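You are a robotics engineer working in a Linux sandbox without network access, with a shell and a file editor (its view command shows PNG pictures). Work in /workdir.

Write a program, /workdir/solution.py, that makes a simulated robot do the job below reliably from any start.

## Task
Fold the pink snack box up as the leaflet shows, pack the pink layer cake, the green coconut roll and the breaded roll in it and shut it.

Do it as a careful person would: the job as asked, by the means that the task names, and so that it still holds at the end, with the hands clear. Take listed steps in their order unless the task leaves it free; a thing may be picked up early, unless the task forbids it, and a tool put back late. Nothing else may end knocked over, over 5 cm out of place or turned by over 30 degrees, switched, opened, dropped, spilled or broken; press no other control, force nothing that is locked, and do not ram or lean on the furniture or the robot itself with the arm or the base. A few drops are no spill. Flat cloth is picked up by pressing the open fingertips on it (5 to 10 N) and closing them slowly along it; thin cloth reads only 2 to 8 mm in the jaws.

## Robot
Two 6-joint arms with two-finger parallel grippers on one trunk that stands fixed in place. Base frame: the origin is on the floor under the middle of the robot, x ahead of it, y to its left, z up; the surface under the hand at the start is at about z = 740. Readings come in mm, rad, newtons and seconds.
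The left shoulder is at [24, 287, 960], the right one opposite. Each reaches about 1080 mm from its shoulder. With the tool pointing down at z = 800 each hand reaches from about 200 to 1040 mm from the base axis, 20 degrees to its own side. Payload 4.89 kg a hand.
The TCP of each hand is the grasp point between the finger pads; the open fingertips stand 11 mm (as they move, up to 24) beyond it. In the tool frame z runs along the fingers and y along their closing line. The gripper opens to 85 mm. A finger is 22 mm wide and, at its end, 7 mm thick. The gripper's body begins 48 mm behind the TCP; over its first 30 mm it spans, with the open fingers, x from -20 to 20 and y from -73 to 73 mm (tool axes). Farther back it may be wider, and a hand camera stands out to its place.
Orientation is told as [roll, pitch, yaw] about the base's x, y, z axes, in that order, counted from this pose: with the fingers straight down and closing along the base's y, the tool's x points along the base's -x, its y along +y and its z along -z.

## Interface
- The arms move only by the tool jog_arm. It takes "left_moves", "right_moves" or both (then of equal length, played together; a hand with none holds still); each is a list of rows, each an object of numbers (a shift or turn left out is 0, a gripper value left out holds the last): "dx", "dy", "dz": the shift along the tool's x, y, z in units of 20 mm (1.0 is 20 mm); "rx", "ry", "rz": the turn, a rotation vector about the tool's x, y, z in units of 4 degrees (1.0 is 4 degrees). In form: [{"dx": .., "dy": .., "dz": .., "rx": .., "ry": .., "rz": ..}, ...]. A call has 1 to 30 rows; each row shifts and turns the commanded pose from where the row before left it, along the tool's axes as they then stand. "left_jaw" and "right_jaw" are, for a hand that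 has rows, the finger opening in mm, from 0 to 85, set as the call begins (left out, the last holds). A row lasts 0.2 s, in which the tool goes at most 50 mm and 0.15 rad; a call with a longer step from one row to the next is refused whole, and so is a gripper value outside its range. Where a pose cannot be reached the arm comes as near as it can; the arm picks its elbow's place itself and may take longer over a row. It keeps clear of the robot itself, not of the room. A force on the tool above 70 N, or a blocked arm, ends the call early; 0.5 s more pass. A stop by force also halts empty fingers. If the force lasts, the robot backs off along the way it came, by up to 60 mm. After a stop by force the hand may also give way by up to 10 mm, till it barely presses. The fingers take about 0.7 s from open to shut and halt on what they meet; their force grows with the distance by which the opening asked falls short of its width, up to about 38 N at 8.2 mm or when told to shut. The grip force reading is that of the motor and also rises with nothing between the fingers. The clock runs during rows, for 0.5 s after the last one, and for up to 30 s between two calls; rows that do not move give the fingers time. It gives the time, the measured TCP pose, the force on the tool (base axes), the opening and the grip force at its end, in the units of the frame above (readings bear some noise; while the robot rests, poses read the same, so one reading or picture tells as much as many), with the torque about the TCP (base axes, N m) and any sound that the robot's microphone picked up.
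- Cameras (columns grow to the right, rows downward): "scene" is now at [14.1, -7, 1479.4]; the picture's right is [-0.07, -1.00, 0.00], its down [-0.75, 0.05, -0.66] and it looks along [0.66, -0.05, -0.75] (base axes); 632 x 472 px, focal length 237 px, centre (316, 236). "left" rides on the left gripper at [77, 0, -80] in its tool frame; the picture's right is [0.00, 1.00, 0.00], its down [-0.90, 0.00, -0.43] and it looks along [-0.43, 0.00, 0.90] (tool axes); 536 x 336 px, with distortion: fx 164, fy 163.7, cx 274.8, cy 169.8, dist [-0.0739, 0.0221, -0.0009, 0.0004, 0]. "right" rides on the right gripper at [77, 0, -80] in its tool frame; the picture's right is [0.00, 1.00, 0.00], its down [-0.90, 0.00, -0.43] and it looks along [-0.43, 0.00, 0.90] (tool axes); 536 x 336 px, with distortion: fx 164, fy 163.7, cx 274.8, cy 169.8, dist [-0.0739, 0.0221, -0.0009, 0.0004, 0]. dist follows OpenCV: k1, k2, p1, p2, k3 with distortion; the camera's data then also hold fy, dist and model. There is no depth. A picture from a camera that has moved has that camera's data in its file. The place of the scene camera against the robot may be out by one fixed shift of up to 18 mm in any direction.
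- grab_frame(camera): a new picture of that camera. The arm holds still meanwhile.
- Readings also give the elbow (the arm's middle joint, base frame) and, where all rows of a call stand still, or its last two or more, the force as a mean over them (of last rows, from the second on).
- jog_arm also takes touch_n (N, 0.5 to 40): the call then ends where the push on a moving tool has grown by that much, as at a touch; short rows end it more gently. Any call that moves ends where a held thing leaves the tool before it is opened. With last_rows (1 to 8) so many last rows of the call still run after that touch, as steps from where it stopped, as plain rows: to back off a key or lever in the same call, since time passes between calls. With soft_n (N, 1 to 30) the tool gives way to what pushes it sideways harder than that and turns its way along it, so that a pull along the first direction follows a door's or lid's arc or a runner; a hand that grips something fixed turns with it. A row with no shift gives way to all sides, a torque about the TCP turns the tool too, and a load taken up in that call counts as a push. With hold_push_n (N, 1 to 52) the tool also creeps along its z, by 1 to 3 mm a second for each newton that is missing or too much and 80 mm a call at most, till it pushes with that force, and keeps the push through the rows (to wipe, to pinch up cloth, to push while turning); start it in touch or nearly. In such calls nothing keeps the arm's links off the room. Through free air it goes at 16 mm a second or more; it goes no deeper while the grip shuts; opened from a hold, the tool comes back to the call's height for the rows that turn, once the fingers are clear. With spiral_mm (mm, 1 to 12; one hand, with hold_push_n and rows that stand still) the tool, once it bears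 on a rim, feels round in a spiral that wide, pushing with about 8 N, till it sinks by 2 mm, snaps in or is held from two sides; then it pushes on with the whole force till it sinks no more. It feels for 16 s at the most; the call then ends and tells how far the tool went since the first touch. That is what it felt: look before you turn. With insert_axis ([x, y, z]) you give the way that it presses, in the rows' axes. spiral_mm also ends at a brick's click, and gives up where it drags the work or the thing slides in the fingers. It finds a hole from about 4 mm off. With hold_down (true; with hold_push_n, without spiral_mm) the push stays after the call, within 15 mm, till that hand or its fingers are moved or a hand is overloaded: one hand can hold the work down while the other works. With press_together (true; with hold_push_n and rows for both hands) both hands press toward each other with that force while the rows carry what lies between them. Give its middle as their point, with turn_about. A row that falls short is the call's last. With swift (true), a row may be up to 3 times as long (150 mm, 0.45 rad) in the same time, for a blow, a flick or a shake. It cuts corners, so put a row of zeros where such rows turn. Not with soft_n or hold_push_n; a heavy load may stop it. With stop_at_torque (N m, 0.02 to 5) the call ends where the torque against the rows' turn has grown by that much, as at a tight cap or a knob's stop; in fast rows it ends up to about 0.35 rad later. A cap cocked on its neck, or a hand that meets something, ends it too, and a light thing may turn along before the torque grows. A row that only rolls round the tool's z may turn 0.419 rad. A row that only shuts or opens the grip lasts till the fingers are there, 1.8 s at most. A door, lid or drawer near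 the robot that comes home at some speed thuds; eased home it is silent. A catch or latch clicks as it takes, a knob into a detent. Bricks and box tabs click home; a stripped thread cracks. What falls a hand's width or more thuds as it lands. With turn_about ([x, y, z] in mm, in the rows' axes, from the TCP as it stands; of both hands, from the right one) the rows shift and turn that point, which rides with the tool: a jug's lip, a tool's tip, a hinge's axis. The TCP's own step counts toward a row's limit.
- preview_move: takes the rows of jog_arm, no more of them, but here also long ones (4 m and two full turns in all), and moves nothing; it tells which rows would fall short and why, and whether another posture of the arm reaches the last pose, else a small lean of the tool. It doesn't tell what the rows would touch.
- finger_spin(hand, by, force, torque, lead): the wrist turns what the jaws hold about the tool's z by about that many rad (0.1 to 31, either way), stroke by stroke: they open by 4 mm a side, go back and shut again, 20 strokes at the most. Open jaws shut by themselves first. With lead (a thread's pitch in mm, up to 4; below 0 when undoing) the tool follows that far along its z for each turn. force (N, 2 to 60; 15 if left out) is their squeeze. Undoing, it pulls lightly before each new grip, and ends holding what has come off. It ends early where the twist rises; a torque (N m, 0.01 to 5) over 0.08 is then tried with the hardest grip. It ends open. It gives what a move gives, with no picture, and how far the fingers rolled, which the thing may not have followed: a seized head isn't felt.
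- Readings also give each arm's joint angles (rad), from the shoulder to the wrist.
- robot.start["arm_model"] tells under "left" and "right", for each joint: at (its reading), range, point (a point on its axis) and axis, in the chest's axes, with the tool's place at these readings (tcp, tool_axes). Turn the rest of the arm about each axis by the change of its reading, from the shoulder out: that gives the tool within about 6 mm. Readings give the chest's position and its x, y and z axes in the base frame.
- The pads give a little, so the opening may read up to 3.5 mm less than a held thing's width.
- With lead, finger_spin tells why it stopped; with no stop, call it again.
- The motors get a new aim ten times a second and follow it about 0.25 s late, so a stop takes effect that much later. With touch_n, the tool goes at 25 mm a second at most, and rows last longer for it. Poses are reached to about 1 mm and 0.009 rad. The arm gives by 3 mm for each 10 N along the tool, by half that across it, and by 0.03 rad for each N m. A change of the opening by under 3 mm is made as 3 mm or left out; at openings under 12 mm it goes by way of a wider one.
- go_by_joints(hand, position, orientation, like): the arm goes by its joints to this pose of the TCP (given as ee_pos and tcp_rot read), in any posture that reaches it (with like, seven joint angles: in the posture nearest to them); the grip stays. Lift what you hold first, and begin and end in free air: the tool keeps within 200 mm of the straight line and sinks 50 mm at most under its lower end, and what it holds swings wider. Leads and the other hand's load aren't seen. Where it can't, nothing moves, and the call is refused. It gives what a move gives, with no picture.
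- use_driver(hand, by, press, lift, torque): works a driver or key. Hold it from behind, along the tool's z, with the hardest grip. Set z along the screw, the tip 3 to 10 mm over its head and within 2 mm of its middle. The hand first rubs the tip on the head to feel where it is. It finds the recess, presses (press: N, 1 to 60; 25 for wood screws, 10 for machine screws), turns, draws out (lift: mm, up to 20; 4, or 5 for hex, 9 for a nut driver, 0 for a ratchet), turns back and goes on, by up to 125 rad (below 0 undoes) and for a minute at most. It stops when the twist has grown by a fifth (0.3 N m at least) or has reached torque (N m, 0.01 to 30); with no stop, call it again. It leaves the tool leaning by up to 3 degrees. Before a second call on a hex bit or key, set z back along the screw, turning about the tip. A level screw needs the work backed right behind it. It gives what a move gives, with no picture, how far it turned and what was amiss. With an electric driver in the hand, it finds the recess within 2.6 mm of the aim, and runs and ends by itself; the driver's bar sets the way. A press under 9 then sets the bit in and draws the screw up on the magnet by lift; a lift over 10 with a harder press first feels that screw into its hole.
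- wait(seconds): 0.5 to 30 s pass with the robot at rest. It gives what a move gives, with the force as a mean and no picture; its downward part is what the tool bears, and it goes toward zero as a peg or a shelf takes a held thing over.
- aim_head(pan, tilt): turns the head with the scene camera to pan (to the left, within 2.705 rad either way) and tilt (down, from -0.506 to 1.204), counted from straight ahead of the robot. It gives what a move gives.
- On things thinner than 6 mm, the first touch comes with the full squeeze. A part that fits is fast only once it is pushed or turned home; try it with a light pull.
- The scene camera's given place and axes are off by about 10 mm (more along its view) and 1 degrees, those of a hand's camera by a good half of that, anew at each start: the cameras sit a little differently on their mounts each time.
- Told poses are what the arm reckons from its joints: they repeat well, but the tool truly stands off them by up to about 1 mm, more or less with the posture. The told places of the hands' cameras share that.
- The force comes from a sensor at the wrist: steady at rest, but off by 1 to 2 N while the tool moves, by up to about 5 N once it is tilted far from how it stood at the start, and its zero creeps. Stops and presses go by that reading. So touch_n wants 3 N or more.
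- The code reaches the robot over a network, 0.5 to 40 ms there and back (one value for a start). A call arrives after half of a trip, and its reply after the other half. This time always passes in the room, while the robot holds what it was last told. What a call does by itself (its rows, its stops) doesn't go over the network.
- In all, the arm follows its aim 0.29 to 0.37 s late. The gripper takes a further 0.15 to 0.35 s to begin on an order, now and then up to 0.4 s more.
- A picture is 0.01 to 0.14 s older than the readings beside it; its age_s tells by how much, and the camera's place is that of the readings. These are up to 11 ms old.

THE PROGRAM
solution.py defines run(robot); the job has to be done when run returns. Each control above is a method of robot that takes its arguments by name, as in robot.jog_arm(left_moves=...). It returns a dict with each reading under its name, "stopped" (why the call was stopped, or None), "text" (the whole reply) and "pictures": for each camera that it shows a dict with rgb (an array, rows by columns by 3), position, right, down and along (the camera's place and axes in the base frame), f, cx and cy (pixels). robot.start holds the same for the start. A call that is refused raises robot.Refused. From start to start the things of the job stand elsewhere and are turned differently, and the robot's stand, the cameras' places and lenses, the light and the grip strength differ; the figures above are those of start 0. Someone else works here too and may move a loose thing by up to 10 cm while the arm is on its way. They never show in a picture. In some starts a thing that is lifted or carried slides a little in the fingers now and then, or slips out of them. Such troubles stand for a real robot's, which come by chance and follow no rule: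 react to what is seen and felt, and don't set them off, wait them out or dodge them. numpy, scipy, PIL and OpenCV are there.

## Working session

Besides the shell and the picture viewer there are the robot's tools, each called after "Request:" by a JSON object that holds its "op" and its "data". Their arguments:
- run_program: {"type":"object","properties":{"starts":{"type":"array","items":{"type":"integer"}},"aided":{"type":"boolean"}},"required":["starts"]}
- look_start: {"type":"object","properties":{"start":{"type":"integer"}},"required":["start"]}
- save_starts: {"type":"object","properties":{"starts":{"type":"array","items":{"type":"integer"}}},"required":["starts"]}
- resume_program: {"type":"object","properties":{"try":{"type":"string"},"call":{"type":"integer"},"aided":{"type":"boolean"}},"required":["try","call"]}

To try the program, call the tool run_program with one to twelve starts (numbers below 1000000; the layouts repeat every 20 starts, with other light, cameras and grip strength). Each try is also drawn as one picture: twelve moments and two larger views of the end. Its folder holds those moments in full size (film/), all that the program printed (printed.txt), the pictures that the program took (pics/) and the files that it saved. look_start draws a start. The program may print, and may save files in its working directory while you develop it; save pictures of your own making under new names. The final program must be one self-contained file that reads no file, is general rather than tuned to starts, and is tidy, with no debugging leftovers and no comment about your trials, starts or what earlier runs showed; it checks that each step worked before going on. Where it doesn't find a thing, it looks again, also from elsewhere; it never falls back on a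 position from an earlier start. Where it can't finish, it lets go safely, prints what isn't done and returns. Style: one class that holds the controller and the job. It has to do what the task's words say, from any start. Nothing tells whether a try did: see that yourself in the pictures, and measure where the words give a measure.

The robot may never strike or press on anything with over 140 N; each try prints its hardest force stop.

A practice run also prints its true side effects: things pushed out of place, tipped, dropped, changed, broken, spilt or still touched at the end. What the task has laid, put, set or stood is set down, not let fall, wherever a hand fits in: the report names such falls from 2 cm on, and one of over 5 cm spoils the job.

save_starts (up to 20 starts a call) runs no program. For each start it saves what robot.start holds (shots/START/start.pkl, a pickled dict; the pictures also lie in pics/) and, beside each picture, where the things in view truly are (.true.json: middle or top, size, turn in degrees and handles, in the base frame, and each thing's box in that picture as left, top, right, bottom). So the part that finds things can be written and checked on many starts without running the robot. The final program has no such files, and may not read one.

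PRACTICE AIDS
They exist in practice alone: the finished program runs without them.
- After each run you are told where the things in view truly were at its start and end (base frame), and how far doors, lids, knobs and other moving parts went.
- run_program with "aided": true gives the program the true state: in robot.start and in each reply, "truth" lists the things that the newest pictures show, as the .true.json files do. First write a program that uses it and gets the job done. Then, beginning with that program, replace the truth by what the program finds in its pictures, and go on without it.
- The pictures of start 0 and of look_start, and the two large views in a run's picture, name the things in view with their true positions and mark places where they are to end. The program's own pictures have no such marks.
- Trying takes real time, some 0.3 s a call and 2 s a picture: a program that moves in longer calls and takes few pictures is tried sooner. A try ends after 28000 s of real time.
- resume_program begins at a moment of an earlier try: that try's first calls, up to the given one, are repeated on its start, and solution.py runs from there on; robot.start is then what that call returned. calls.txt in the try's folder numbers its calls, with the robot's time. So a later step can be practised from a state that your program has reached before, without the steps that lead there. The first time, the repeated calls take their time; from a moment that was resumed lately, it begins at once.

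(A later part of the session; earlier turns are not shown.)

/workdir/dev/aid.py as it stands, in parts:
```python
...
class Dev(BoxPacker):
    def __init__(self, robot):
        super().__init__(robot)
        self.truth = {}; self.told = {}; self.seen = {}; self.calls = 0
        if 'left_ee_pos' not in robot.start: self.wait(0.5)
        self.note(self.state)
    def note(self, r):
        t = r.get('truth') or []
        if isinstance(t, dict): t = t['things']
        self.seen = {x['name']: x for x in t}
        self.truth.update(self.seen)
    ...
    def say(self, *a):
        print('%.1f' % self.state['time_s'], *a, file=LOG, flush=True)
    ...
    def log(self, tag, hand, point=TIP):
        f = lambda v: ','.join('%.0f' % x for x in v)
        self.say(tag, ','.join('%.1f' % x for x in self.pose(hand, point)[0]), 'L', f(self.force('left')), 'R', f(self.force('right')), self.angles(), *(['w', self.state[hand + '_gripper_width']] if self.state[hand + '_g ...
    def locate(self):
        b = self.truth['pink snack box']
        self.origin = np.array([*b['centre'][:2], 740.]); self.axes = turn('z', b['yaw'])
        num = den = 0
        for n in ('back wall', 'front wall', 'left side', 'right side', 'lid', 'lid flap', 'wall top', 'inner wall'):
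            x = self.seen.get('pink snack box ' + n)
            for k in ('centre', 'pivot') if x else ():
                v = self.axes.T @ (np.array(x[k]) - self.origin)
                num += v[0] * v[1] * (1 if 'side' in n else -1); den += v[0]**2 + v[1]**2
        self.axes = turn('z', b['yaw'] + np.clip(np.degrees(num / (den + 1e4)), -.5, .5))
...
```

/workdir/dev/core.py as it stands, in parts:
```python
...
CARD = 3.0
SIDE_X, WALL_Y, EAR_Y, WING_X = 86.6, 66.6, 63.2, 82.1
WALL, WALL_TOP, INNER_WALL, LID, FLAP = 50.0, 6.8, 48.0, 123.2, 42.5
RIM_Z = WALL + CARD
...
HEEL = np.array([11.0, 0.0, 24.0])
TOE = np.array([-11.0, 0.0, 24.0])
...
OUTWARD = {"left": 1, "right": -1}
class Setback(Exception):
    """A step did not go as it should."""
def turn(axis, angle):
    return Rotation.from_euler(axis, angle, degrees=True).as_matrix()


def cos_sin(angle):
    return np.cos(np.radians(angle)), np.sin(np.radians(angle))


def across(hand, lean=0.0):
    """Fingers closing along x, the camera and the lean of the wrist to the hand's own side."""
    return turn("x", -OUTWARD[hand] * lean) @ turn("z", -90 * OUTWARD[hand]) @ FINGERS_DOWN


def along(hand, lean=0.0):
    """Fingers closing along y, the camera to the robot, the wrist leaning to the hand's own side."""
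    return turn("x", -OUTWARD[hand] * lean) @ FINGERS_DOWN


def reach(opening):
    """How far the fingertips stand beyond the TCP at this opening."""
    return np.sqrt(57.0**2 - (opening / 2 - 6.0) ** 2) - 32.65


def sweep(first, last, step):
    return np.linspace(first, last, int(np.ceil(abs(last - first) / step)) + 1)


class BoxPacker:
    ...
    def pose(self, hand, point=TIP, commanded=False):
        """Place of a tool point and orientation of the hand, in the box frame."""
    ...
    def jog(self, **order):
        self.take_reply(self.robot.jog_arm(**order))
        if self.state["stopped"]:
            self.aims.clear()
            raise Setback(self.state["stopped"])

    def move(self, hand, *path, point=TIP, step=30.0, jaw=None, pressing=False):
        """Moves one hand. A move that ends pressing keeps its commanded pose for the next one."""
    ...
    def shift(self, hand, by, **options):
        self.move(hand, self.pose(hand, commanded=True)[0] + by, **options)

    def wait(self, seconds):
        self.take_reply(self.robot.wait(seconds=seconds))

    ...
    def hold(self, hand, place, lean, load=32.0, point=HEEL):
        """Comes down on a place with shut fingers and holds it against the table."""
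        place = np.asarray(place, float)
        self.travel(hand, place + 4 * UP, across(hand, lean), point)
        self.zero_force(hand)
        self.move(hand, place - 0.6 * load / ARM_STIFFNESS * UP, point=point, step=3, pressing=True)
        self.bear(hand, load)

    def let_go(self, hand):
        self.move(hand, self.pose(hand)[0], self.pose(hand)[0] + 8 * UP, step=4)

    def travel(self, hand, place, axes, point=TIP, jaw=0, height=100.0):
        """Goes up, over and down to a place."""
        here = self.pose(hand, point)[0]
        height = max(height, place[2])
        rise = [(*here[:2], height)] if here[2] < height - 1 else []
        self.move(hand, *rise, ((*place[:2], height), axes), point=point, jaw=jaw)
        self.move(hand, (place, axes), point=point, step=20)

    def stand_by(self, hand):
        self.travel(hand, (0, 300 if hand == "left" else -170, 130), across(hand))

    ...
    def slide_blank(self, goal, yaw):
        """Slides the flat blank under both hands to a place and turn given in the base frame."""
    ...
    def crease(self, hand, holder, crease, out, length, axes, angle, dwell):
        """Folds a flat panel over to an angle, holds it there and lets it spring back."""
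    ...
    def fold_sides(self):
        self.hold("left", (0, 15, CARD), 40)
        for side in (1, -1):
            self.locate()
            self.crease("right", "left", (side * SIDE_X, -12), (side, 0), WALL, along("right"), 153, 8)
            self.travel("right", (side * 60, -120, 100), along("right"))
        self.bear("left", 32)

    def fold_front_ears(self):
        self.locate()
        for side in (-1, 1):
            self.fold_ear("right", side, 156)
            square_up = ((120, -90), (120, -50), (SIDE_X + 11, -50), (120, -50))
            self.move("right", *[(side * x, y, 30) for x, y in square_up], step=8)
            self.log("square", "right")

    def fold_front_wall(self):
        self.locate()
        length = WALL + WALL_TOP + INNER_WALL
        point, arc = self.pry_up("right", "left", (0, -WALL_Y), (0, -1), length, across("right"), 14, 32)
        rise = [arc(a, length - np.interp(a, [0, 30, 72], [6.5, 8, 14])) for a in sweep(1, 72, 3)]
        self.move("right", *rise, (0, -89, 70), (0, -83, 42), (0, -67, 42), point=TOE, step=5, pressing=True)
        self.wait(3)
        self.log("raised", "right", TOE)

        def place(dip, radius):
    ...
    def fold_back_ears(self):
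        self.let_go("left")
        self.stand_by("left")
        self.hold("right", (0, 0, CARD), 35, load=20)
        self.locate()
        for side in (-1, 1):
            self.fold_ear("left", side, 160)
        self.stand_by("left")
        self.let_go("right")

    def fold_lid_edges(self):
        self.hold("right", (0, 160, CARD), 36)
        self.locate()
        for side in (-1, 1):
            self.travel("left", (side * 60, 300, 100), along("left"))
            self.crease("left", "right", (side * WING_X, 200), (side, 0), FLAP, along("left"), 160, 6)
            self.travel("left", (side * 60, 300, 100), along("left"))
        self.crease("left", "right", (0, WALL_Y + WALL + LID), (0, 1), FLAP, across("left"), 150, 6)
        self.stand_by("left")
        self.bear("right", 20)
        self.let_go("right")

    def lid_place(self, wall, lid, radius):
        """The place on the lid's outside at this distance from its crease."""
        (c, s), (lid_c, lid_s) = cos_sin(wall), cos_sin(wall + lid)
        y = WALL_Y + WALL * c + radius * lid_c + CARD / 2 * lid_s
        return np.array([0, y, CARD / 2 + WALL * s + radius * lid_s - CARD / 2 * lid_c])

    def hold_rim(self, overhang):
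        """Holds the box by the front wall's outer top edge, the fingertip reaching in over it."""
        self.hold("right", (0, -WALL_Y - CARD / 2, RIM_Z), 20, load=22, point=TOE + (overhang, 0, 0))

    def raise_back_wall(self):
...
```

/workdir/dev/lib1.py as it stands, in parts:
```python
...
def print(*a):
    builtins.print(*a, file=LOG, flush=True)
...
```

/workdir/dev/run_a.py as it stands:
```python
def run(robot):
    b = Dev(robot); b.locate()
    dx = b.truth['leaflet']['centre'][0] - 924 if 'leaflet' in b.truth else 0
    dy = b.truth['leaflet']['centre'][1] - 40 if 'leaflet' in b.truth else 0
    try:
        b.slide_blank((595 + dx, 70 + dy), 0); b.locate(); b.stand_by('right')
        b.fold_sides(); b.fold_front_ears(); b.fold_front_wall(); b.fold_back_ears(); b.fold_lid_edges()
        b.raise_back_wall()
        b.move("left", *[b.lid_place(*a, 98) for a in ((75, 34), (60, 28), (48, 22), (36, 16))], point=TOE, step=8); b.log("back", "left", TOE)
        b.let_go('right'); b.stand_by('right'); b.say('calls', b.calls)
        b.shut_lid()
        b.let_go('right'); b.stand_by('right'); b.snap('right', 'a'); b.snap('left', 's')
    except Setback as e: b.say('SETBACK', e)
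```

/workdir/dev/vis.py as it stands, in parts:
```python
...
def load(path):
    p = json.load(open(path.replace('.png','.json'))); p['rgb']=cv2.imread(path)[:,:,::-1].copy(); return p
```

View /workdir/v/a.png

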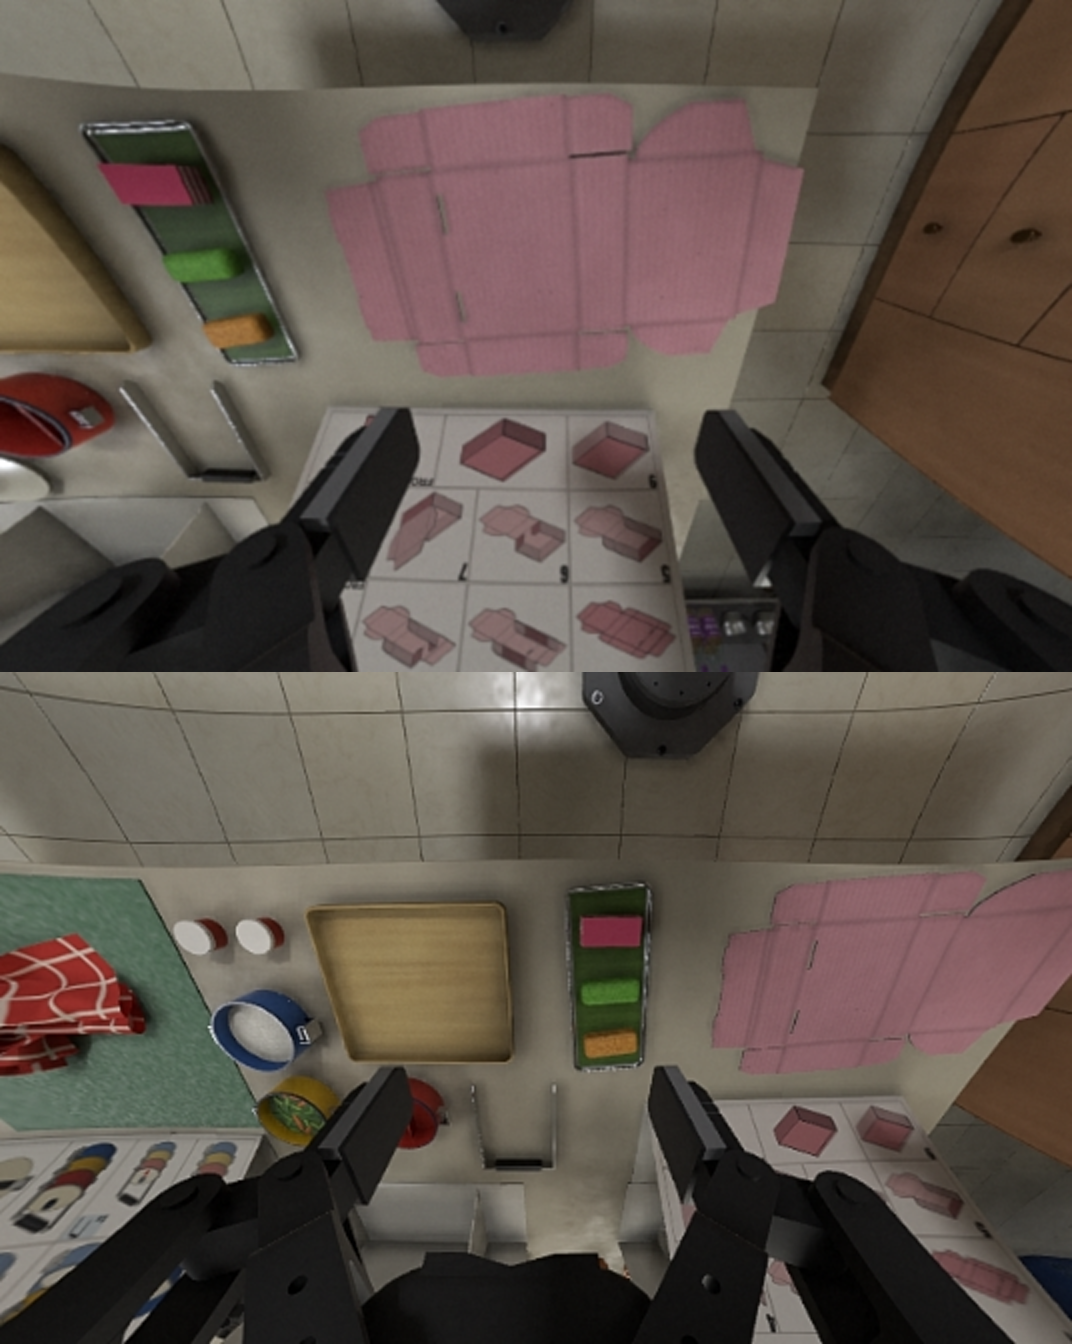

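```bash
cd /workdir; python3 - <<'E'
import json,glob,numpy as np
for s in range(20):
    T={}
    for f in glob.glob(f'shots/{s}/pics/*.true.json'):
        for t in json.load(open(f))['things']: T[t['name']]=t
    if s==0: print([n for n in T if 'snack box' not in n])
    l=T.get('leaflet'); d=[T[n] for n in T if 'dish' in n]
    sn=[T[n] for n in ('pink layer cake','green coconut roll','breaded roll')]
    b=T['pink snack box']
    print(s,'box',b['centre'][:2],b['yaw'],'leaf',l and (l['centre'][:2],l.get('yaw')),'dish',d and (d[0]['centre'][:2],d[0]['yaw']),'sn',[(int(x['centre'][0]),int(x['centre'][1]),int(x['yaw'])) for x in sn])
E
grep -n "def raise_back_wall" -A28 runs/043_start0/solution.py
```

```text
['pink layer cake', 'green coconut roll', 'breaded roll']
0 box [639.0, 79.0] 4.0 leaf None dish [] sn [(565, -247, -90), (640, -241, -86), (715, -236, -82)]
1 box [669.0, 57.0] 9.0 leaf None dish ([642.0, -206.0], -88.0) sn [(567, -208, -92), (642, -206, -88), (717, -204, -84)]
2 box [656.0, 70.0] -11.0 leaf None dish ([649.0, -207.0], -92.0) sn [(575, -205, -96), (650, -207, -92), (724, -209, -88)]
3 box [628.0, 57.0] 28.0 leaf None dish ([655.0, -239.0], -90.0) sn [(580, -240, -94), (655, -239, -90), (730, -239, -86)]
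4 box [656.0, 20.0] 5.0 leaf ([924.0, 40.0], -90.0) dish [] sn [(719, -253, 81), (645, -247, 85), (570, -241, 89)]
5 box [655.0, 16.0] 29.0 leaf None dish ([636.0, -251.0], -94.0) sn [(562, -246, -98), (636, -251, -94), (711, -256, -90)]
6 box [665.0, 69.0] 10.0 leaf None dish ([651.0, -216.0], -92.0) sn [(576, -213, -96), (651, -216, -92), (725, -219, -88)]
7 box [654.0, -95.0] 0.0 leaf None dish ([682.0, -327.0], 94.0) sn [(757, -322, 90), (682, -327, 94), (607, -332, 98)]
8 box [638.0, -8.0] 8.0 leaf None dish ([666.0, -258.0], -91.0) sn [(591, -257, -95), (666, -258, -91), (741, -260, -87)]
9 box [652.0, 59.0] 8.0 leaf None dish ([636.0, -238.0], -88.0) sn [(561, -241, -92), (636, -238, -88), (711, -236, -84)]
10 box [673.0, 30.0] 5.0 leaf None dish ([660.0, -223.0], -96.0) sn [(585, -215, -100), (660, -223, -96), (735, -231, -92)]
11 box [668.0, 47.0] -1.0 leaf ([924.0, 40.0], -90.0) dish [] sn [(594, -227, -85), (669, -215, -81), (743, -204, -77)]
12 box [620.0, 7.0] -3.0 leaf None dish [] sn [(563, -265, -90), (638, -260, -86), (713, -255, -82)]
13 box [649.0, 43.0] 16.0 leaf None dish [] sn [(586, -201, -103), (660, -213, -99), (734, -226, -95)]
14 box [707.0, -29.0] -7.0 leaf None dish ([690.0, -309.0], -100.0) sn [(616, -296, -104), (690, -309, -100), (764, -322, -96)]
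15 box [673.0, -37.0] -5.0 leaf None dish ([692.0, -307.0], -89.0) sn [(617, -308, -93), (692, -307, -89), (767, -305, -85)]
16 box [618.0, 28.0] -20.0 leaf None dish [] sn [(605, -233, -93), (680, -231, -89), (755, -229, -85)]
17 box [630.0, 43.0] -18.0 leaf None dish ([658.0, -236.0], -89.0) sn [(583, -237, -93), (658, -236, -89), (733, -236, -85)]
18 box [662.0, 69.0] 15.0 leaf None dish ([636.0, -222.0], -90.0) sn [(561, -222, -94), (637, -222, -90), (711, -222, -86)]
19 box [595.0, 20.0] 2.0 leaf None dish ([650.0, -224.0], -93.0) sn [(575, -220, -97), (650, -224, -93), (725, -228, -89)]
316:    def raise_back_wall(self):
317-        self.locate()
318-        self.hold_rim(9)
319-
320-        def arc(angle, radius):
321-            return (0, WALL_Y + WALL, CARD / 2) + turn("x", angle) @ (0, radius, 7.5)
322-
323-        self.travel("left", arc(0, LID + 27), across("left", 22), TOE)
324-        self.move("left", *[arc(a, LID - 1) for a in sweep(0, 40, 2)], point=TOE, step=7, pressing=True)
325-        self.wait(5)
326-        self.log("lifted", "left", TOE)
327-        self.move("left", *[arc(a, LID + 36 - a) for a in sweep(36, 8, 4)], point=TOE)
328-        self.log("back", "left", TOE)
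329-        if self.truth['pink snack box lid']['now'] < 12: raise Setback('low')
330-        flank = 25 * np.array([0, *cos_sin(55)])
331-        self.move("left", ((0, 262, 15), across("left", 35)), (0, 222, 15), point=TOE, step=8)
332-        self.log("under", "left", TOE)
333-        for a in ((0, 22), (0, 32), (10, 35), (20, 35)):
334-            self.move("left", self.lid_place(*a, LID) - flank, point=TOE, step=6, pressing=True)
335-            self.log("up", "left", TOE)
336-        for a in sweep(30, 90, 12):
337-            self.move("left", self.lid_place(a, 36, 98), point=TOE, step=6, pressing=True)
338-            self.log("up", "left", TOE)
339-        self.wait(5)
340-
341-# ---- development aids
342-import pickle
343-np.set_printoptions(precision=1, suppress=True, linewidth=200)
344-LOG = open('log.txt', 'w'); CALLS = open('all.txt', 'w')
```

```bash
cd /workdir; python3 - <<'E'
s=open('dev/core.py').read()
s=s.replace('across("left"), 150, 6)','across("left"), 113, 2)')
a=s.index('    def raise_back_wall(self):')
s=s[:a]+'''    def raise_back_wall(self):
        self.locate("right")
        self.hold_rim(20, 22)
        self.locate("left")

        def arc(angle, radius):
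            return (0, WALL_Y + WALL, CARD / 2) + turn("x", angle) @ (0, radius, 7.5)

        self.travel("left", arc(0, LID + 27), across("left", 22), TOE)
        self.move("left", *[arc(a, LID - 1) for a in sweep(0, 40, 2)], point=TOE, step=7, pressing=True)
        self.wait(5)
        self.log("lifted", "left", TOE)
        self.move("left", *[arc(a, LID + 36 - a) for a in sweep(36, 8, 4)], point=TOE)
        self.log("back", "left", TOE)
        self.locate("left")
        if self.truth['pink snack box lid']['now'] < 12: raise Setback('low')
        flank = 25 * np.array([0, *cos_sin(55)])
        self.travel("left", (0, 265, 15), across("left", 35), TOE)
        self.move("left", (0, 222, 15), point=TOE, step=8)
        lift = [self.lid_place(*a, LID) - flank for a in ((0, 22), (0, 32), (10, 35), (20, 35))]
        self.move("left", *lift, *[self.lid_place(a, 36, 98) for a in sweep(30, 90, 12)], point=TOE, step=5, pressing=True)
        self.wait(5)
        self.log("up", "left", TOE)
        self.move("left", *[self.lid_place(*a, 98) for a in ((75, 34), (60, 28), (48, 22), (36, 16))], point=TOE, step=8)
        self.shift("left", (0, 60, 0))
        self.log("back", "left", TOE)
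        self.let_go("right")

    def set_jaw(self, opening):
        self.jog(right_moves=[{}], right_jaw=float(opening))
        self.wait(0.5)

    def grip_gently(self, width):
        opening = width - 2
        for _ in range(8):
            self.set_jaw(opening)
            squeeze = self.state["right_finger_force"]
            self.say("grip", opening, self.state["right_gripper_width"], squeeze)
            if squeeze > 2.2:
                return opening
            self.set_jaw(opening + 4)
            opening -= np.clip((3.2 - squeeze) / 1.4, 1, 2.5)
        raise Setback("the fingers met nothing")

    def pack(self, name, slot):
        width = 31
        place, yaw = self.find_snack(name)
        tips = np.array([0, 0, reach(width)])
        axes = turn("z", yaw) @ across("right")
        self.travel("right", (place[0], place[1] + 40, 110), across("right"), tips)
        self.set_jaw(width + 26)
        self.look("right")
        self.move("right", ((*place[:2], 45), axes), point=tips)
        self.look("right")
        place, yaw = self.find_snack(name)
        self.move("right", (*place[:2], 45), (*place[:2], 8), point=tips, step=8)
        opening = self.grip_gently(width)
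        self.move("right", (*place[:2], 22), point=tips, step=5)
        self.look("right")
        self.move("right", (place[0], -135, 22), ((slot, -122, 34), across("right")), (slot, -115, 62), (slot, 6, 62), (slot, 6, 12), point=tips, step=15)
        self.look("right")
        self.move("right", (slot, 6, 6.5), point=tips, step=3)
        self.log("down", "right", tips)
        self.set_jaw(opening + 8)
        self.log("open", "right", tips)
        self.move("right", (slot, 6, 70), point=tips, step=12)
        self.say(name, self.find_snack(name))

    def shut_lid(self):
        self.locate("right")
        self.hold_rim(35, 15)
        self.locate("left")
        self.travel("left", self.lid_place(32, 14, 60) + (0, 90, 0), across("left", 35), TOE, height=130)
        swing = ((38, 18, 60), (50, 23, 60), (62, 28, 55), (74, 33, 50), (88, 38, 50), (88, 48, 50), (88, 57, 50))
        self.move("left", *[self.lid_place(*a) for a in swing], point=TOE, step=5, pressing=True)
        self.log("swung", "left", TOE)
        self.move("right", self.pose("right")[0], self.pose("right")[0] + (0, -10, 5), step=4)
        self.move("right", (0, -105, 58), ((0, -105, 56), across("right")), point=TOE, step=10)
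        self.move("left", self.lid_place(88, 75, 28), point=HEEL, step=3, pressing=True)
        self.log("low", "left", HEEL)
        self.look("right")
        self.move("right", (0, -53, 56), point=TOE, step=3, pressing=True)
        self.log("push", "right", TOE)
        self.move("right", (0, -53, 49), point=TOE, step=3, pressing=True)
        self.move("left", *[self.lid_place(85, lid, 28) for lid in (80, 88, 96)], point=HEEL, step=1, pressing=True)
        self.log("shut", "left", HEEL)
        self.move("right", (0, -53, 55), (0, -80, 56), point=TOE, step=3)
        self.log("free", "left", HEEL)
        self.wait(4)
        self.let_go("left")
        self.log("off", "left", HEEL)
        self.locate("right")
        self.travel("left", (0, -25, 75), across("left", 20), HEEL)
        self.move("left", (0, -25, RIM_Z - 2), point=HEEL, step=3, pressing=True)
        self.wait(6)
        self.log("press", "left", HEEL)
        self.let_go("left")
        self.locate("left")
        self.wait(20)
        self.log("end", "left", HEEL)
'''
s=s.replace('''    def hold_rim(self, overhang):''','''    def hold_rim(self, lean, load):''').replace('RIM_Z), 20, load=22, point=TOE + (overhang, 0, 0))','RIM_Z), lean, load, point=TOE + (9, 0, 0))')
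s=s.replace('''        self.travel(hand, (0, 300 if hand == "left" else -170, 130), across(hand))''','''        self.travel(hand, (0, 290 if hand == "left" else -140, 170), across(hand, 12))''')
s=s.replace('''            self.locate()
            self.crease("right"''','''            self.locate("right")
            self.crease("right"''')
s=s.replace('''    def fold_front_ears(self):
        self.locate()''','''    def fold_front_ears(self):
        self.locate("right")''').replace('''    def fold_front_wall(self):
        self.locate()''','''    def fold_front_wall(self):
        self.locate("right")''')
s=s.replace('''        self.stand_by("left")
        self.hold("right", (0, 0, CARD), 35, load=20)
        self.locate()''','''        self.stand_by("left")
        self.locate("right")
        self.hold("right", (0, 0, CARD), 35, load=20)
        self.locate("left")''').replace('''CARD), 36)
        self.locate()''','''CARD), 36)
        self.locate("left")''')
open('dev/core.py','w').write(s)
s=open('dev/aid.py').read()
s=s.replace('''    def locate(self):
''','''    def look(self, cam):
        r = self.robot.grab_frame(camera=cam); self.note(r); self.shots += 1
        pickle.dump(dict(pic=r['pictures'][cam], cam=cam, truth=dict(self.truth), seen=list(self.seen), state={k: v for k, v in self.state.items() if k not in ('pictures', 'truth')}), open('s%03d_%s.pkl' % (self.shots, cam), 'wb'))
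        return r['pictures'][cam]
    def find_snack(self, name):
        t = self.truth[name]
        return self.axes.T @ (np.array(t['centre']) - self.origin), (t['yaw'] - np.degrees(np.arctan2(self.axes[1, 0], self.axes[0, 0]))) % 180 - 90
    def locate(self, hand=None):
        if hand:
            self.stand_by(hand); self.look('left'); self.look('right')
''').replace('self.calls = 0','self.calls = self.shots = 0')
open('dev/aid.py','w').write(s)
open('dev/run_a.py','w').write('''def run(robot):
    b = Dev(robot); b.locate()
    try:
        b.stand_by('right')
        for hand in ('left', 'right'):
            e = OUTWARD[hand]; y = 60 if e > 0 else 0
            for place, axes in (((0, y + 30 * e, 180), across(hand)), ((-170, y, 170), turn('y', -15) @ along(hand)), ((0, y, 130), turn('z', 70 * e) @ along(hand)), ((0, y, 130), along(hand, 25))):
                b.travel(hand, place, axes); b.look(hand)
            b.stand_by(hand)
        b.look('scene')
        dx = b.truth['leaflet']['centre'][0] - 924 if 'leaflet' in b.truth else 0
        b.locate()
        b.slide_blank((592 + dx, b.truth['green coconut roll']['centre'][1] + 275), 0); b.stand_by('left'); b.locate('right')
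        b.fold_sides(); b.fold_front_ears(); b.fold_front_wall(); b.fold_back_ears(); b.fold_lid_edges()
        b.raise_back_wall(); b.say('calls', b.calls)
        names = sorted(('pink layer cake', 'green coconut roll', 'breaded roll'), key=lambda n: b.truth[n]['centre'][0])
        for n, slot in zip(names, (-49, 0, 49)):
            b.locate('right'); b.pack(n, slot)
        b.shut_lid()
        b.travel('right', (-120, 0, 90), turn('y', -35) @ along('right')); b.look('right'); b.stand_by('right')
    except Setback as e: b.say('SETBACK', e)
''')
E
dev/mk < dev/run_a.py
```

```text
(no output)
```

Request:
{"op": "run_program", "data": {"starts": [2,7], "aided": true}}

```text
start 2: the program ran to its end; ended at 593 s after 295 calls; force stops 0; side effects: kue lapis is still touched; picture: runs/050_start2/film.png
truly, at the start (base frame, mm): pink snack box middle [656.0, 70.0, 741.0], turned -11.0 degrees; pink layer cake middle [575.0, -205.0, 754.0], turned -96.0 degrees; pink snack box inside top [656.0, 72.0, 743.0], turned -11.0 degrees; green coconut roll middle [650.0, -207.0, 755.0], turned -92.0 degrees; breaded roll middle [724.0, -209.0, 755.0], turned -88.0 degrees; pink snack box lid middle [689.0, 245.0, 741.0], turned to -0.0 degrees (shut 90.0, open 0.0); pink snack box back wall middle [673.0, 160.0, 741.0], turned to -0.0 degrees (shut 90.0, open 0.0); pink snack box left lid wing middle [591.0, 267.0, 741.0], turned to 0.0 degrees (shut 90.0, open 0.0); square bamboo tray middle [638.0, -480.0, 751.0], turned -90.0 degrees; pink snack box lid flap middle [705.0, 326.0, 741.0], turned to 0.0 degrees (shut 90.0, open 0.0); pink snack box left back ear middle [563.0, 181.0, 741.0], turned to 0.0 degrees (shut 90.0, open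 0.0); pink snack box right lid wing middle [789.0, 229.0, 741.0], turned to 0.0 degrees (shut 90.0, open 0.0); pink snack box right back ear middle [782.0, 139.0, 741.0], turned to 0.0 degrees (shut 90.0, open 0.0); steel cake dish middle [649.0, -207.0, 744.0], turned -92.0 degrees; pink snack box left side middle [546.0, 91.0, 741.0], turned to -0.0 degrees (shut 90.0, open 0.0); pink snack box right side middle [765.0, 49.0, 741.0], turned to -0.0 degrees (shut 90.0, open 0.0)
truly, at the end (base frame, mm): pink snack box middle [600.0, 69.0, 741.0], turned -3.0 degrees; pink layer cake middle [552.0, 77.0, 754.0], turned -93.0 degrees; pink snack box inside top [600.0, 71.0, 743.0], turned -3.0 degrees; pink snack box left side middle [514.0, 74.0, 767.0], turned to 89.9 degrees (shut 90.0, open 0.0); pink snack box left back ear middle [545.0, 133.0, 767.0], turned to 95.2 degrees (shut 90.0, open 0.0); pink snack box inner wall middle [597.0, 9.0, 767.0], turned to 86.5 degrees (shut 90.0, open 0.0); pink snack box wall top middle [597.0, 6.0, 791.0], turned to 92.7 degrees (shut 90.0, open 0.0); pink snack box front wall middle [597.0, 2.0, 767.0], turned to 89.4 degrees (shut 90.0, open 0.0); pink snack box back wall middle [605.0, 154.0, 759.0], turned to 43.8 degrees (shut 90.0, open 0.0); pink snack box lid flap middle [608.0, 208.0, 905.0], turned to 60.7 degrees (shut 90.0, open 0.0); pink snack box right back ear middle [662.0, 127.0, 767.0], turned to 94.6 degrees (shut 90.0, open 0.0); pink snack box lid middle [607.0, 196.0, 833.0], turned to 22.7 degrees (shut 90.0, open 0.0); pink snack box left lid wing middle [526.0, 185.0, 843.0], turned to 93.4 degrees (shut 90.0, open 0.0); pink snack box right side middle [687.0, 64.0, 767.0], turned to 89.9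 degrees (shut 90.0, open 0.0); pink snack box right lid wing middle [687.0, 176.0, 843.0], turned to 94.7 degrees (shut 90.0, open 0.0); leaflet middle [924.0, 40.0, 873.0], turned -90.0 degrees
truly, parts that move: pink snack box lid turns from 90 (shut) to 0 (open) degrees: -0 at the start, -0 to 44.3 on the way, 22.7 at the end; pink snack box back wall turns from 90 (shut) to 0 (open) degrees: -0 at the start, -0 to 85.8 on the way, 43.8 at the end; pink snack box left lid wing turns from 90 (shut) to 0 (open) degrees: 0 at the start, 0 to 158.3 on the way, 93.4 at the end; pink snack box lid flap turns from 90 (shut) to 0 (open) degrees: 0 at the start, 0 to 110.3 on the way, 60.7 at the end; pink snack box left back ear turns from 90 (shut) to 0 (open) degrees: 0 at the start, -42.5 to 162.7 on the way, 95.2 at the end; pink snack box right lid wing turns from 90 (shut) to 0 (open) degrees: 0 at the start, 0 to 160.5 on the way, 94.7 at the end; pink snack box right back ear turns from 90 (shut) to 0 (open) degrees: 0 at the start, -27.9 to 161.5 on the way, 94.6 at the end; pink snack box left side turns from 90 (shut) to 0 (open) degrees: -0 at the start, -0 to 150.2 on the way, 89.9 at the end

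start 7: the program ran to its end; ended at 638 s after 326 calls; force stops 0; side effects: kue dadar is still touched; picture: runs/050_start7/film.png
truly, at the start (base frame, mm): pink snack box middle [654.0, -95.0, 741.0], turned 0.0 degrees; pink layer cake middle [757.0, -322.0, 754.0], turned 90.0 degrees; pink snack box inside top [654.0, -93.0, 743.0], turned 0.0 degrees; green coconut roll middle [682.0, -327.0, 755.0], turned 94.0 degrees; breaded roll middle [607.0, -332.0, 755.0], turned 98.0 degrees; pink snack box left lid wing middle [553.0, 86.0, 741.0], turned to 0.0 degrees (shut 90.0, open 0.0); pink snack box left back ear middle [542.0, -4.0, 741.0], turned to 0.0 degrees (shut 90.0, open 0.0); pink snack box lid middle [654.0, 83.0, 741.0], turned to -0.0 degrees (shut 90.0, open 0.0); pink snack box back wall middle [654.0, -3.0, 741.0], turned to -0.0 degrees (shut 90.0, open 0.0); pink snack box left side middle [542.0, -95.0, 741.0], turned to -0.0 degrees (shut 90.0, open 0.0); pink snack box lid flap middle [654.0, 165.0, 741.0], turned to 0.0 degrees (shut 90.0, open 0.0); pink snack box left front ear middle [542.0, -188.0, 741.0], turned to -0.0 degrees (shut 90.0, open 0.0); steel cake dish middle [682.0, -327.0, 744.0], turned 94.0 degrees; pink snack box right lid wing middle [754.0, 86.0, 741.0], turned to 0.0 degrees (shut 90.0, open 0.0); pink snack box inner wall middle [654.0, -243.0, 741.0], turned to -0.0 degrees (shut 90.0, open 0.0); pink snack box right back ear middle [765.0, -4.0, 741.0], turned to 0.0 degrees (shut 90.0, open 0.0)
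truly, at the end (base frame, mm): pink snack box middle [601.0, -59.0, 741.0], turned 2.0 degrees; pink layer cake middle [757.0, -322.0, 754.0], turned 90.0 degrees; pink snack box inside top [601.0, -57.0, 743.0], turned 2.0 degrees; green coconut roll middle [682.0, -327.0, 755.0], turned 94.0 degrees; breaded roll middle [553.0, -54.0, 754.0], turned 92.0 degrees; steel cake dish middle [682.0, -327.0, 744.0], turned 94.0 degrees; pink snack box lid flap middle [596.0, 81.0, 906.0], turned to 60.9 degrees (shut 90.0, open 0.0); pink snack box lid middle [597.0, 68.0, 834.0], turned to 18.7 degrees (shut 90.0, open 0.0); pink snack box right lid wing middle [678.0, 55.0, 844.0], turned to 94.2 degrees (shut 90.0, open 0.0); pink snack box left lid wing middle [517.0, 50.0, 844.0], turned to 94.4 degrees (shut 90.0, open 0.0); pink snack box back wall middle [598.0, 25.0, 760.0], turned to 46.7 degrees (shut 90.0, open 0.0); pink snack box front wall middle [603.0, -125.0, 767.0], turned to 89.5 degrees (shut 90.0, open 0.0); pink snack box wall top middle [603.0, -122.0, 791.0], turned to 93.7 degrees (shut 90.0, open 0.0); pink snack box inner wall middle [603.0, -118.0, 766.0], turned to 85.5 degrees (shut 90.0, open 0.0); square bamboo tray middle [638.0, -580.0, 751.0], turned -90.0 degrees; pink snack box right side middle [688.0, -56.0, 767.0], turned to 89.8 degrees (shut 90.0, open 0.0)
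truly, parts that move: pink snack box left lid wing turns from 90 (shut) to 0 (open) degrees: 0 at the start, 0 to 160 on the way, 94.4 at the end; pink snack box left back ear turns from 90 (shut) to 0 (open) degrees: 0 at the start, -41.8 to 162.6 on the way, 95.1 at the end; pink snack box lid turns from 90 (shut) to 0 (open) degrees: -0 at the start, -0 to 37.8 on the way, 18.7 at the end; pink snack box back wall turns from 90 (shut) to 0 (open) degrees: -0 at the start, -0.5 to 90.6 on the way, 46.7 at the end; pink snack box left side turns from 90 (shut) to 0 (open) degrees: -0 at the start, -0 to 150 on the way, 89.9 at the end; pink snack box lid flap turns from 90 (shut) to 0 (open) degrees: 0 at the start, 0 to 110.6 on the way, 60.9 at the end; pink snack box left front ear turns from 90 (shut) to 0 (open) degrees: -0 at the start, -41.8 to 154.8 on the way, 89.6 at the end; pink snack box right lid wing turns from 90 (shut) to 0 (open) degrees: 0 at the start, 0 to 159.8 on the way, 94.2 at the end
```

```bash
cd /workdir; dev/pr 2 | tail -22; dev/pr 1 | tail -22; tail -5 runs/050_start2/all.txt
```

```text
286.5 in -0,-54.9,10.0 L 0,-8,39 R 1,15,-3 FW=90 WT=70 IW=105
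288.1 in -1.2,-59.2,15.2 L -0,-9,39 R 2,19,-7 IW=110 (600,68,-3)
290.1 TEXT ['heard: click, click']
290.1 in -1.1,-59.2,13.9 L 1,-9,38 R -5,16,19 WT=81 IW=99
303.3 seated 0.5,-61.5,52.2 L 2,-2,32 R -1,-0,40 FW=90 WT=93 IW=86 (600,69,-3)
341.6 earrest -53.8,84,12.4 L 2,2,0 R -0,0,19 LBE=95 FW=89
359.8 earrest 54.3,84.3,12.0 L 2,2,0 R -1,0,19 RBE=95
413.9 creased -50.2,200.2,15.4 L -1,-1,2 R 4,0,29 LW=158
416.7 rest -92.8,200.4,34.7 L 0,-0,0 R 5,1,29 LW=93
455.9 creased 49.4,200.3,14.2 L 1,1,3 R -6,-1,31 RW=160
458.8 rest 92.3,200.6,34.1 L -0,0,-0 R -6,-1,32 RW=95
492.2 creased 0.6,228.9,34.5 L 0,3,0 R -0,-6,31 FL=110
494.7 rest -0.1,265.1,26.2 L -0,-0,-0 R -1,-6,31 FL=61
528.7 lifted 0.9,206.2,86.7 L -1,4,2 R -0,-1,20 LID=40 FL=93 (600,68,-3)
531.0 back 0.6,265.1,30.0 L -1,-1,0 R -0,-2,20 LID=18 FL=61
557.2 up -0.8,11.2,132.1 L -1,-1,0 R -0,-1,20 BW=86 LID=42 (600,69,-3)
564.5 back 0.4,229,107.6 L -2,-1,-0 R -0,-1,20 LID=23
566.1 calls 241
579.1 grip 29 29.7 1.4
583.9 grip 27.714285714285715 28.5 2.3
593.1 TEXT ['stopped in row 3 (right hand): the held thing left the tool; the commanded pose is now the measured one']
593.1 SETBACK stopped in row 3 (right hand): the held thing left the tool; the commanded pose is now the measured one
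421.6 creased -49.8,199.3,14.2 L -1,-1,2 R 6,-1,32 LW=160
424.5 rest -92.3,199.8,33.4 L -0,-0,-0 R 6,-1,32 LW=94
463.5 creased 49.8,200.3,14.1 L -0,1,2 R -5,0,33 RW=160
466.3 rest 92.7,200.6,33.3 L 0,0,0 R -5,0,34 RW=94
497.3 creased 0.5,228.5,33.4 L -1,3,-0 R -2,-6,33 FL=111
499.8 rest 0.4,263.8,24.4 L 0,-0,-0 R -2,-5,34 FL=61
535.0 lifted 0.7,207.2,86.5 L 2,4,2 R -1,-1,22 LID=35 FL=94 (603,-59,2)
537.2 back 0.2,265.9,30.1 L 2,-1,-1 R -1,-1,22 LID=15 FL=61
564.7 up -0.5,9.7,131.0 L 2,0,0 R -0,-1,22 BW=91 LID=35
571.2 back -0.9,228.3,107.9 L 2,-2,-1 R -0,-1,22 LID=19
572.9 calls 240
586.5 grip 29 29.2 2.0
591.0 grip 28.0 28.8 1.6
596.0 grip 26.857142857142858 26.8 5.9
604.9 down -48.8,6.2,9.1 L 3,-2,-1 R -1,-0,4 BW=47 w 26.8
607.5 open -48.8,6.2,9.2 L 3,-3,-1 R -0,1,1 (601,-59,2) w 35.2
609.4 breaded roll (array([-49.8, 6.5, 14. ]), np.float64(0.269741938132384))
623.8 grip 29 29.2 1.3
629.0 grip 27.642857142857142 27.6 1.5
633.3 grip 26.428571428571427 27.2 1.6
637.7 TEXT ['stopped in row 1 (right hand): the held thing left the tool; the commanded pose is now the measured one']
637.7 SETBACK stopped in row 1 (right hand): the held thing left the tool; the commanded pose is now the measured one
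254 582.8 l [  0.5 236.8 101.1] e[0. 0. 0.] f[-1.5 -1.2  0. ] r [  -9.9 -275.4    8. ] e[0. 0. 0.] f[-0.5 -0.5  0.4]
255 583.9 l [  0.5 236.8 101.1] e[0. 0. 0.] f[-1.6 -1.2  0. ] r [  -9.9 -275.4    8. ] e[0. 0. 0.] f[-0.4 -0.5  0.3]
256 585.1 l [  0.5 236.8 101. ] e[0. 0. 0.] f[-2.  -1.  -0.1] r [  -9.8 -274.3   21.3] e[ 0.1  0.7 -0.3] f[-0.8 -0.  -1.5]
257 591.4 l [  0.6 236.6 101.1] e[0. 0. 0.] f[-1.5 -1.  -0.1] r [-48.2   5.6  12.2] e[ 0.8 -0.4  0.6] f[-0.7 -0.1 -1.1]
258 593.1 l [  0.5 236.6 101.1] e[0. 0. 0.] f[-1.6 -1.1 -0.1] r [-48.5   5.7   9.1] e[ 0.5 -0.3  3. ] f[-0.4 -0.3  0.3]
```

```bash
cd /workdir; grep -n "" runs/050_start7/calls.txt | sed -n '296,326p' | cut -d: -f2 | tr '\n' ';'; cat > /tmp/r.py <<'E'
def run(robot):
    b = Dev(robot); b.locate()
    b.stand_by('right'); b.look('right'); b.locate()
    def rd(tag):
        o = []
        for k in range(3):
            o.append((b.state['right_gripper_width'], b.state['right_finger_force'])); b.wait(0.5)
        b.say(tag, o)
    for w in (29, 28.5, 28, 27.5, 27):
        b.set_jaw(40); b.set_jaw(w); rd('empty %s' % w)
    for name, ws in (('green coconut roll', (30, 29, 28, 27, 26, 25, 24)), ('pink layer cake', (32, 31, 30, 29, 28, 27, 26))):
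        place, yaw = b.find_snack(name)
        tips = np.array([0, 0, reach(30)]); axes = turn('z', yaw) @ across('right')
        b.set_jaw(50)
        b.move('right', ((*place[:2], 60), axes), (*place[:2], 8), point=tips, step=15)
        for w in ws:
            b.set_jaw(w); rd('%s %s' % (name[:5], w)); b.set_jaw(38)
        b.move('right', (*place[:2], 60), point=tips)
E
dev/mk < /tmp/r.py
```

```text
296 603.8 s jog_arm;297 603.8 s grab_frame;298 604.9 s jog_arm;299 606.5 s jog_arm;300 607.5 s wait;301 609.4 s jog_arm;302 612.1 s jog_arm;303 613.0 s jog_arm;304 613.0 s grab_frame;305 613.0 s grab_frame;306 614.8 s jog_arm;307 615.7 s jog_arm;308 617.3 s jog_arm;309 618.3 s wait;310 618.3 s grab_frame;311 619.6 s jog_arm;312 619.6 s grab_frame;313 621.5 s jog_arm;314 622.8 s jog_arm;315 623.8 s wait;316 625.5 s jog_arm;317 626.5 s wait;318 628.0 s jog_arm;319 629.0 s wait;320 630.0 s jog_arm;321 631.0 s wait;322 632.3 s jog_arm;323 633.3 s wait;324 634.8 s jog_arm;325 635.8 s wait;326 637.7 s jog_arm;
```

Request:
{"op": "resume_program", "data": {"try": "050_start7", "call": 303, "aided": true}}

```text
start 7: the program crashed; ended at 692 s after 70 calls; force stops 0; side effects: kue dadar broken; kue dadar is still touched; picture: runs/051_start7/film.png
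truly, at the start (base frame, mm): pink snack box middle [654.0, -95.0, 741.0], turned 0.0 degrees; pink layer cake middle [757.0, -322.0, 754.0], turned 90.0 degrees; pink snack box inside top [654.0, -93.0, 743.0], turned 0.0 degrees; green coconut roll middle [682.0, -327.0, 755.0], turned 94.0 degrees; breaded roll middle [607.0, -332.0, 755.0], turned 98.0 degrees; pink snack box left lid wing middle [553.0, 86.0, 741.0], turned to 0.0 degrees (shut 90.0, open 0.0); pink snack box left back ear middle [542.0, -4.0, 741.0], turned to 0.0 degrees (shut 90.0, open 0.0); pink snack box lid middle [654.0, 83.0, 741.0], turned to -0.0 degrees (shut 90.0, open 0.0); pink snack box back wall middle [654.0, -3.0, 741.0], turned to -0.0 degrees (shut 90.0, open 0.0); pink snack box left side middle [542.0, -95.0, 741.0], turned to -0.0 degrees (shut 90.0, open 0.0); pink snack box lid flap middle [654.0, 165.0, 741.0], turned to 0.0 degrees (shut 90.0, open 0.0); pink snack box left front ear middle [542.0, -188.0, 741.0], turned to -0.0 degrees (shut 90.0, open 0.0); steel cake dish middle [682.0, -327.0, 744.0], turned 94.0 degrees; pink snack box right lid wing middle [754.0, 86.0, 741.0], turned to 0.0 degrees (shut 90.0, open 0.0); pink snack box inner wall middle [654.0, -243.0, 741.0], turned to -0.0 degrees (shut 90.0, open 0.0); pink snack box right back ear middle [765.0, -4.0, 741.0], turned to 0.0 degrees (shut 90.0, open 0.0)
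truly, at the end (base frame, mm): pink snack box middle [601.0, -59.0, 741.0], turned 2.0 degrees; pink layer cake middle [757.0, -322.0, 754.0], turned 90.0 degrees; pink snack box inside top [601.0, -57.0, 743.0], turned 2.0 degrees; green coconut roll middle [682.0, -327.0, 755.0], turned 94.0 degrees; breaded roll middle [553.0, -54.0, 754.0], turned 92.0 degrees; steel cake dish middle [682.0, -327.0, 744.0], turned 94.0 degrees; pink snack box lid flap middle [596.0, 81.0, 906.0], turned to 60.9 degrees (shut 90.0, open 0.0); pink snack box lid middle [597.0, 68.0, 834.0], turned to 18.7 degrees (shut 90.0, open 0.0); pink snack box right lid wing middle [678.0, 55.0, 844.0], turned to 94.2 degrees (shut 90.0, open 0.0); pink snack box left lid wing middle [517.0, 50.0, 844.0], turned to 94.4 degrees (shut 90.0, open 0.0); pink snack box back wall middle [598.0, 25.0, 760.0], turned to 46.7 degrees (shut 90.0, open 0.0); pink snack box right front ear middle [660.0, -120.0, 767.0], turned to 89.6 degrees (shut 90.0, open 0.0); pink snack box front wall middle [603.0, -125.0, 767.0], turned to 89.5 degrees (shut 90.0, open 0.0); pink snack box right back ear middle [658.0, 4.0, 767.0], turned to 94.4 degrees (shut 90.0, open 0.0); pink snack box wall top middle [603.0, -122.0, 791.0], turned to 93.7 degrees (shut 90.0, open 0.0); pink snack box left back ear middle [540.0, 0.0, 767.0], turned to 95.1 degrees (shut 90.0, open 0.0)
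truly, parts that move: pink snack box left lid wing turns from 90 (shut) to 0 (open) degrees: 0 at the start, 0 to 160 on the way, 94.4 at the end; pink snack box left back ear turns from 90 (shut) to 0 (open) degrees: 0 at the start, -41.8 to 162.6 on the way, 95.1 at the end; pink snack box lid turns from 90 (shut) to 0 (open) degrees: -0 at the start, -0 to 37.8 on the way, 18.7 at the end; pink snack box back wall turns from 90 (shut) to 0 (open) degrees: -0 at the start, -0.5 to 90.6 on the way, 46.7 at the end; pink snack box left side turns from 90 (shut) to 0 (open) degrees: -0 at the start, -0 to 150 on the way, 89.9 at the end; pink snack box lid flap turns from 90 (shut) to 0 (open) degrees: 0 at the start, 0 to 110.6 on the way, 60.9 at the end; pink snack box left front ear turns from 90 (shut) to 0 (open) degrees: -0 at the start, -41.8 to 154.8 on the way, 89.6 at the end; pink snack box right lid wing turns from 90 (shut) to 0 (open) degrees: 0 at the start, 0 to 159.8 on the way, 94.2 at the end
Traceback (most recent call last):
  File "solution.py", line 497, in run
    b.set_jaw(w); rd('%s %s' % (name[:5], w)); b.set_jaw(38)
    ~~~~~~~~~^^^
  File "solution.py", line 347, in set_jaw
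    self.jog(right_moves=[{}], right_jaw=float(opening))
    ~~~~~~~~^^^^^^^^^^^^^^^^^^^^^^^^^^^^^^^^^^^^^^^^^^^^
  File "solution.py", line 113, in jog
    raise Setback(self.state["stopped"])
<run_path>.Setback: stopped in row 1 (right hand): the held thing left the tool; the commanded pose is now the measured one
```

```bash
cd /workdir; dev/pr 1
```

```text
/workdir/runs/051_start7
622.7 empty 29 [(28.8, 0.0), (28.8, 0.1), (28.8, 0.0)]
630.2 empty 28.5 [(28.8, 0.1), (28.8, 0.1), (28.8, 0.0)]
637.8 empty 28 [(28, 0.0), (28, 0.1), (28, 0.1)]
645.3 empty 27.5 [(28, 0.1), (28, 0.0), (28, 0.0)]
653.1 empty 27 [(26.8, 0.1), (26.8, 0.1), (26.8, 0.0)]
664.9 green 30 [(30, 0.2), (30, 0.2), (30, 0.2)]
672.5 green 29 [(29.6, 1.0), (29.6, 1.1), (29.6, 1.2)]
680.2 green 28 [(27.6, 2.1), (27.6, 2.2), (27.6, 2.0)]
688.0 green 27 [(26.8, 2.8), (26.8, 2.5), (26.8, 2.7)]
692.5 TEXT ['stopped in row 1 (right hand): the held thing left the tool; the commanded pose is now the measured one']
```

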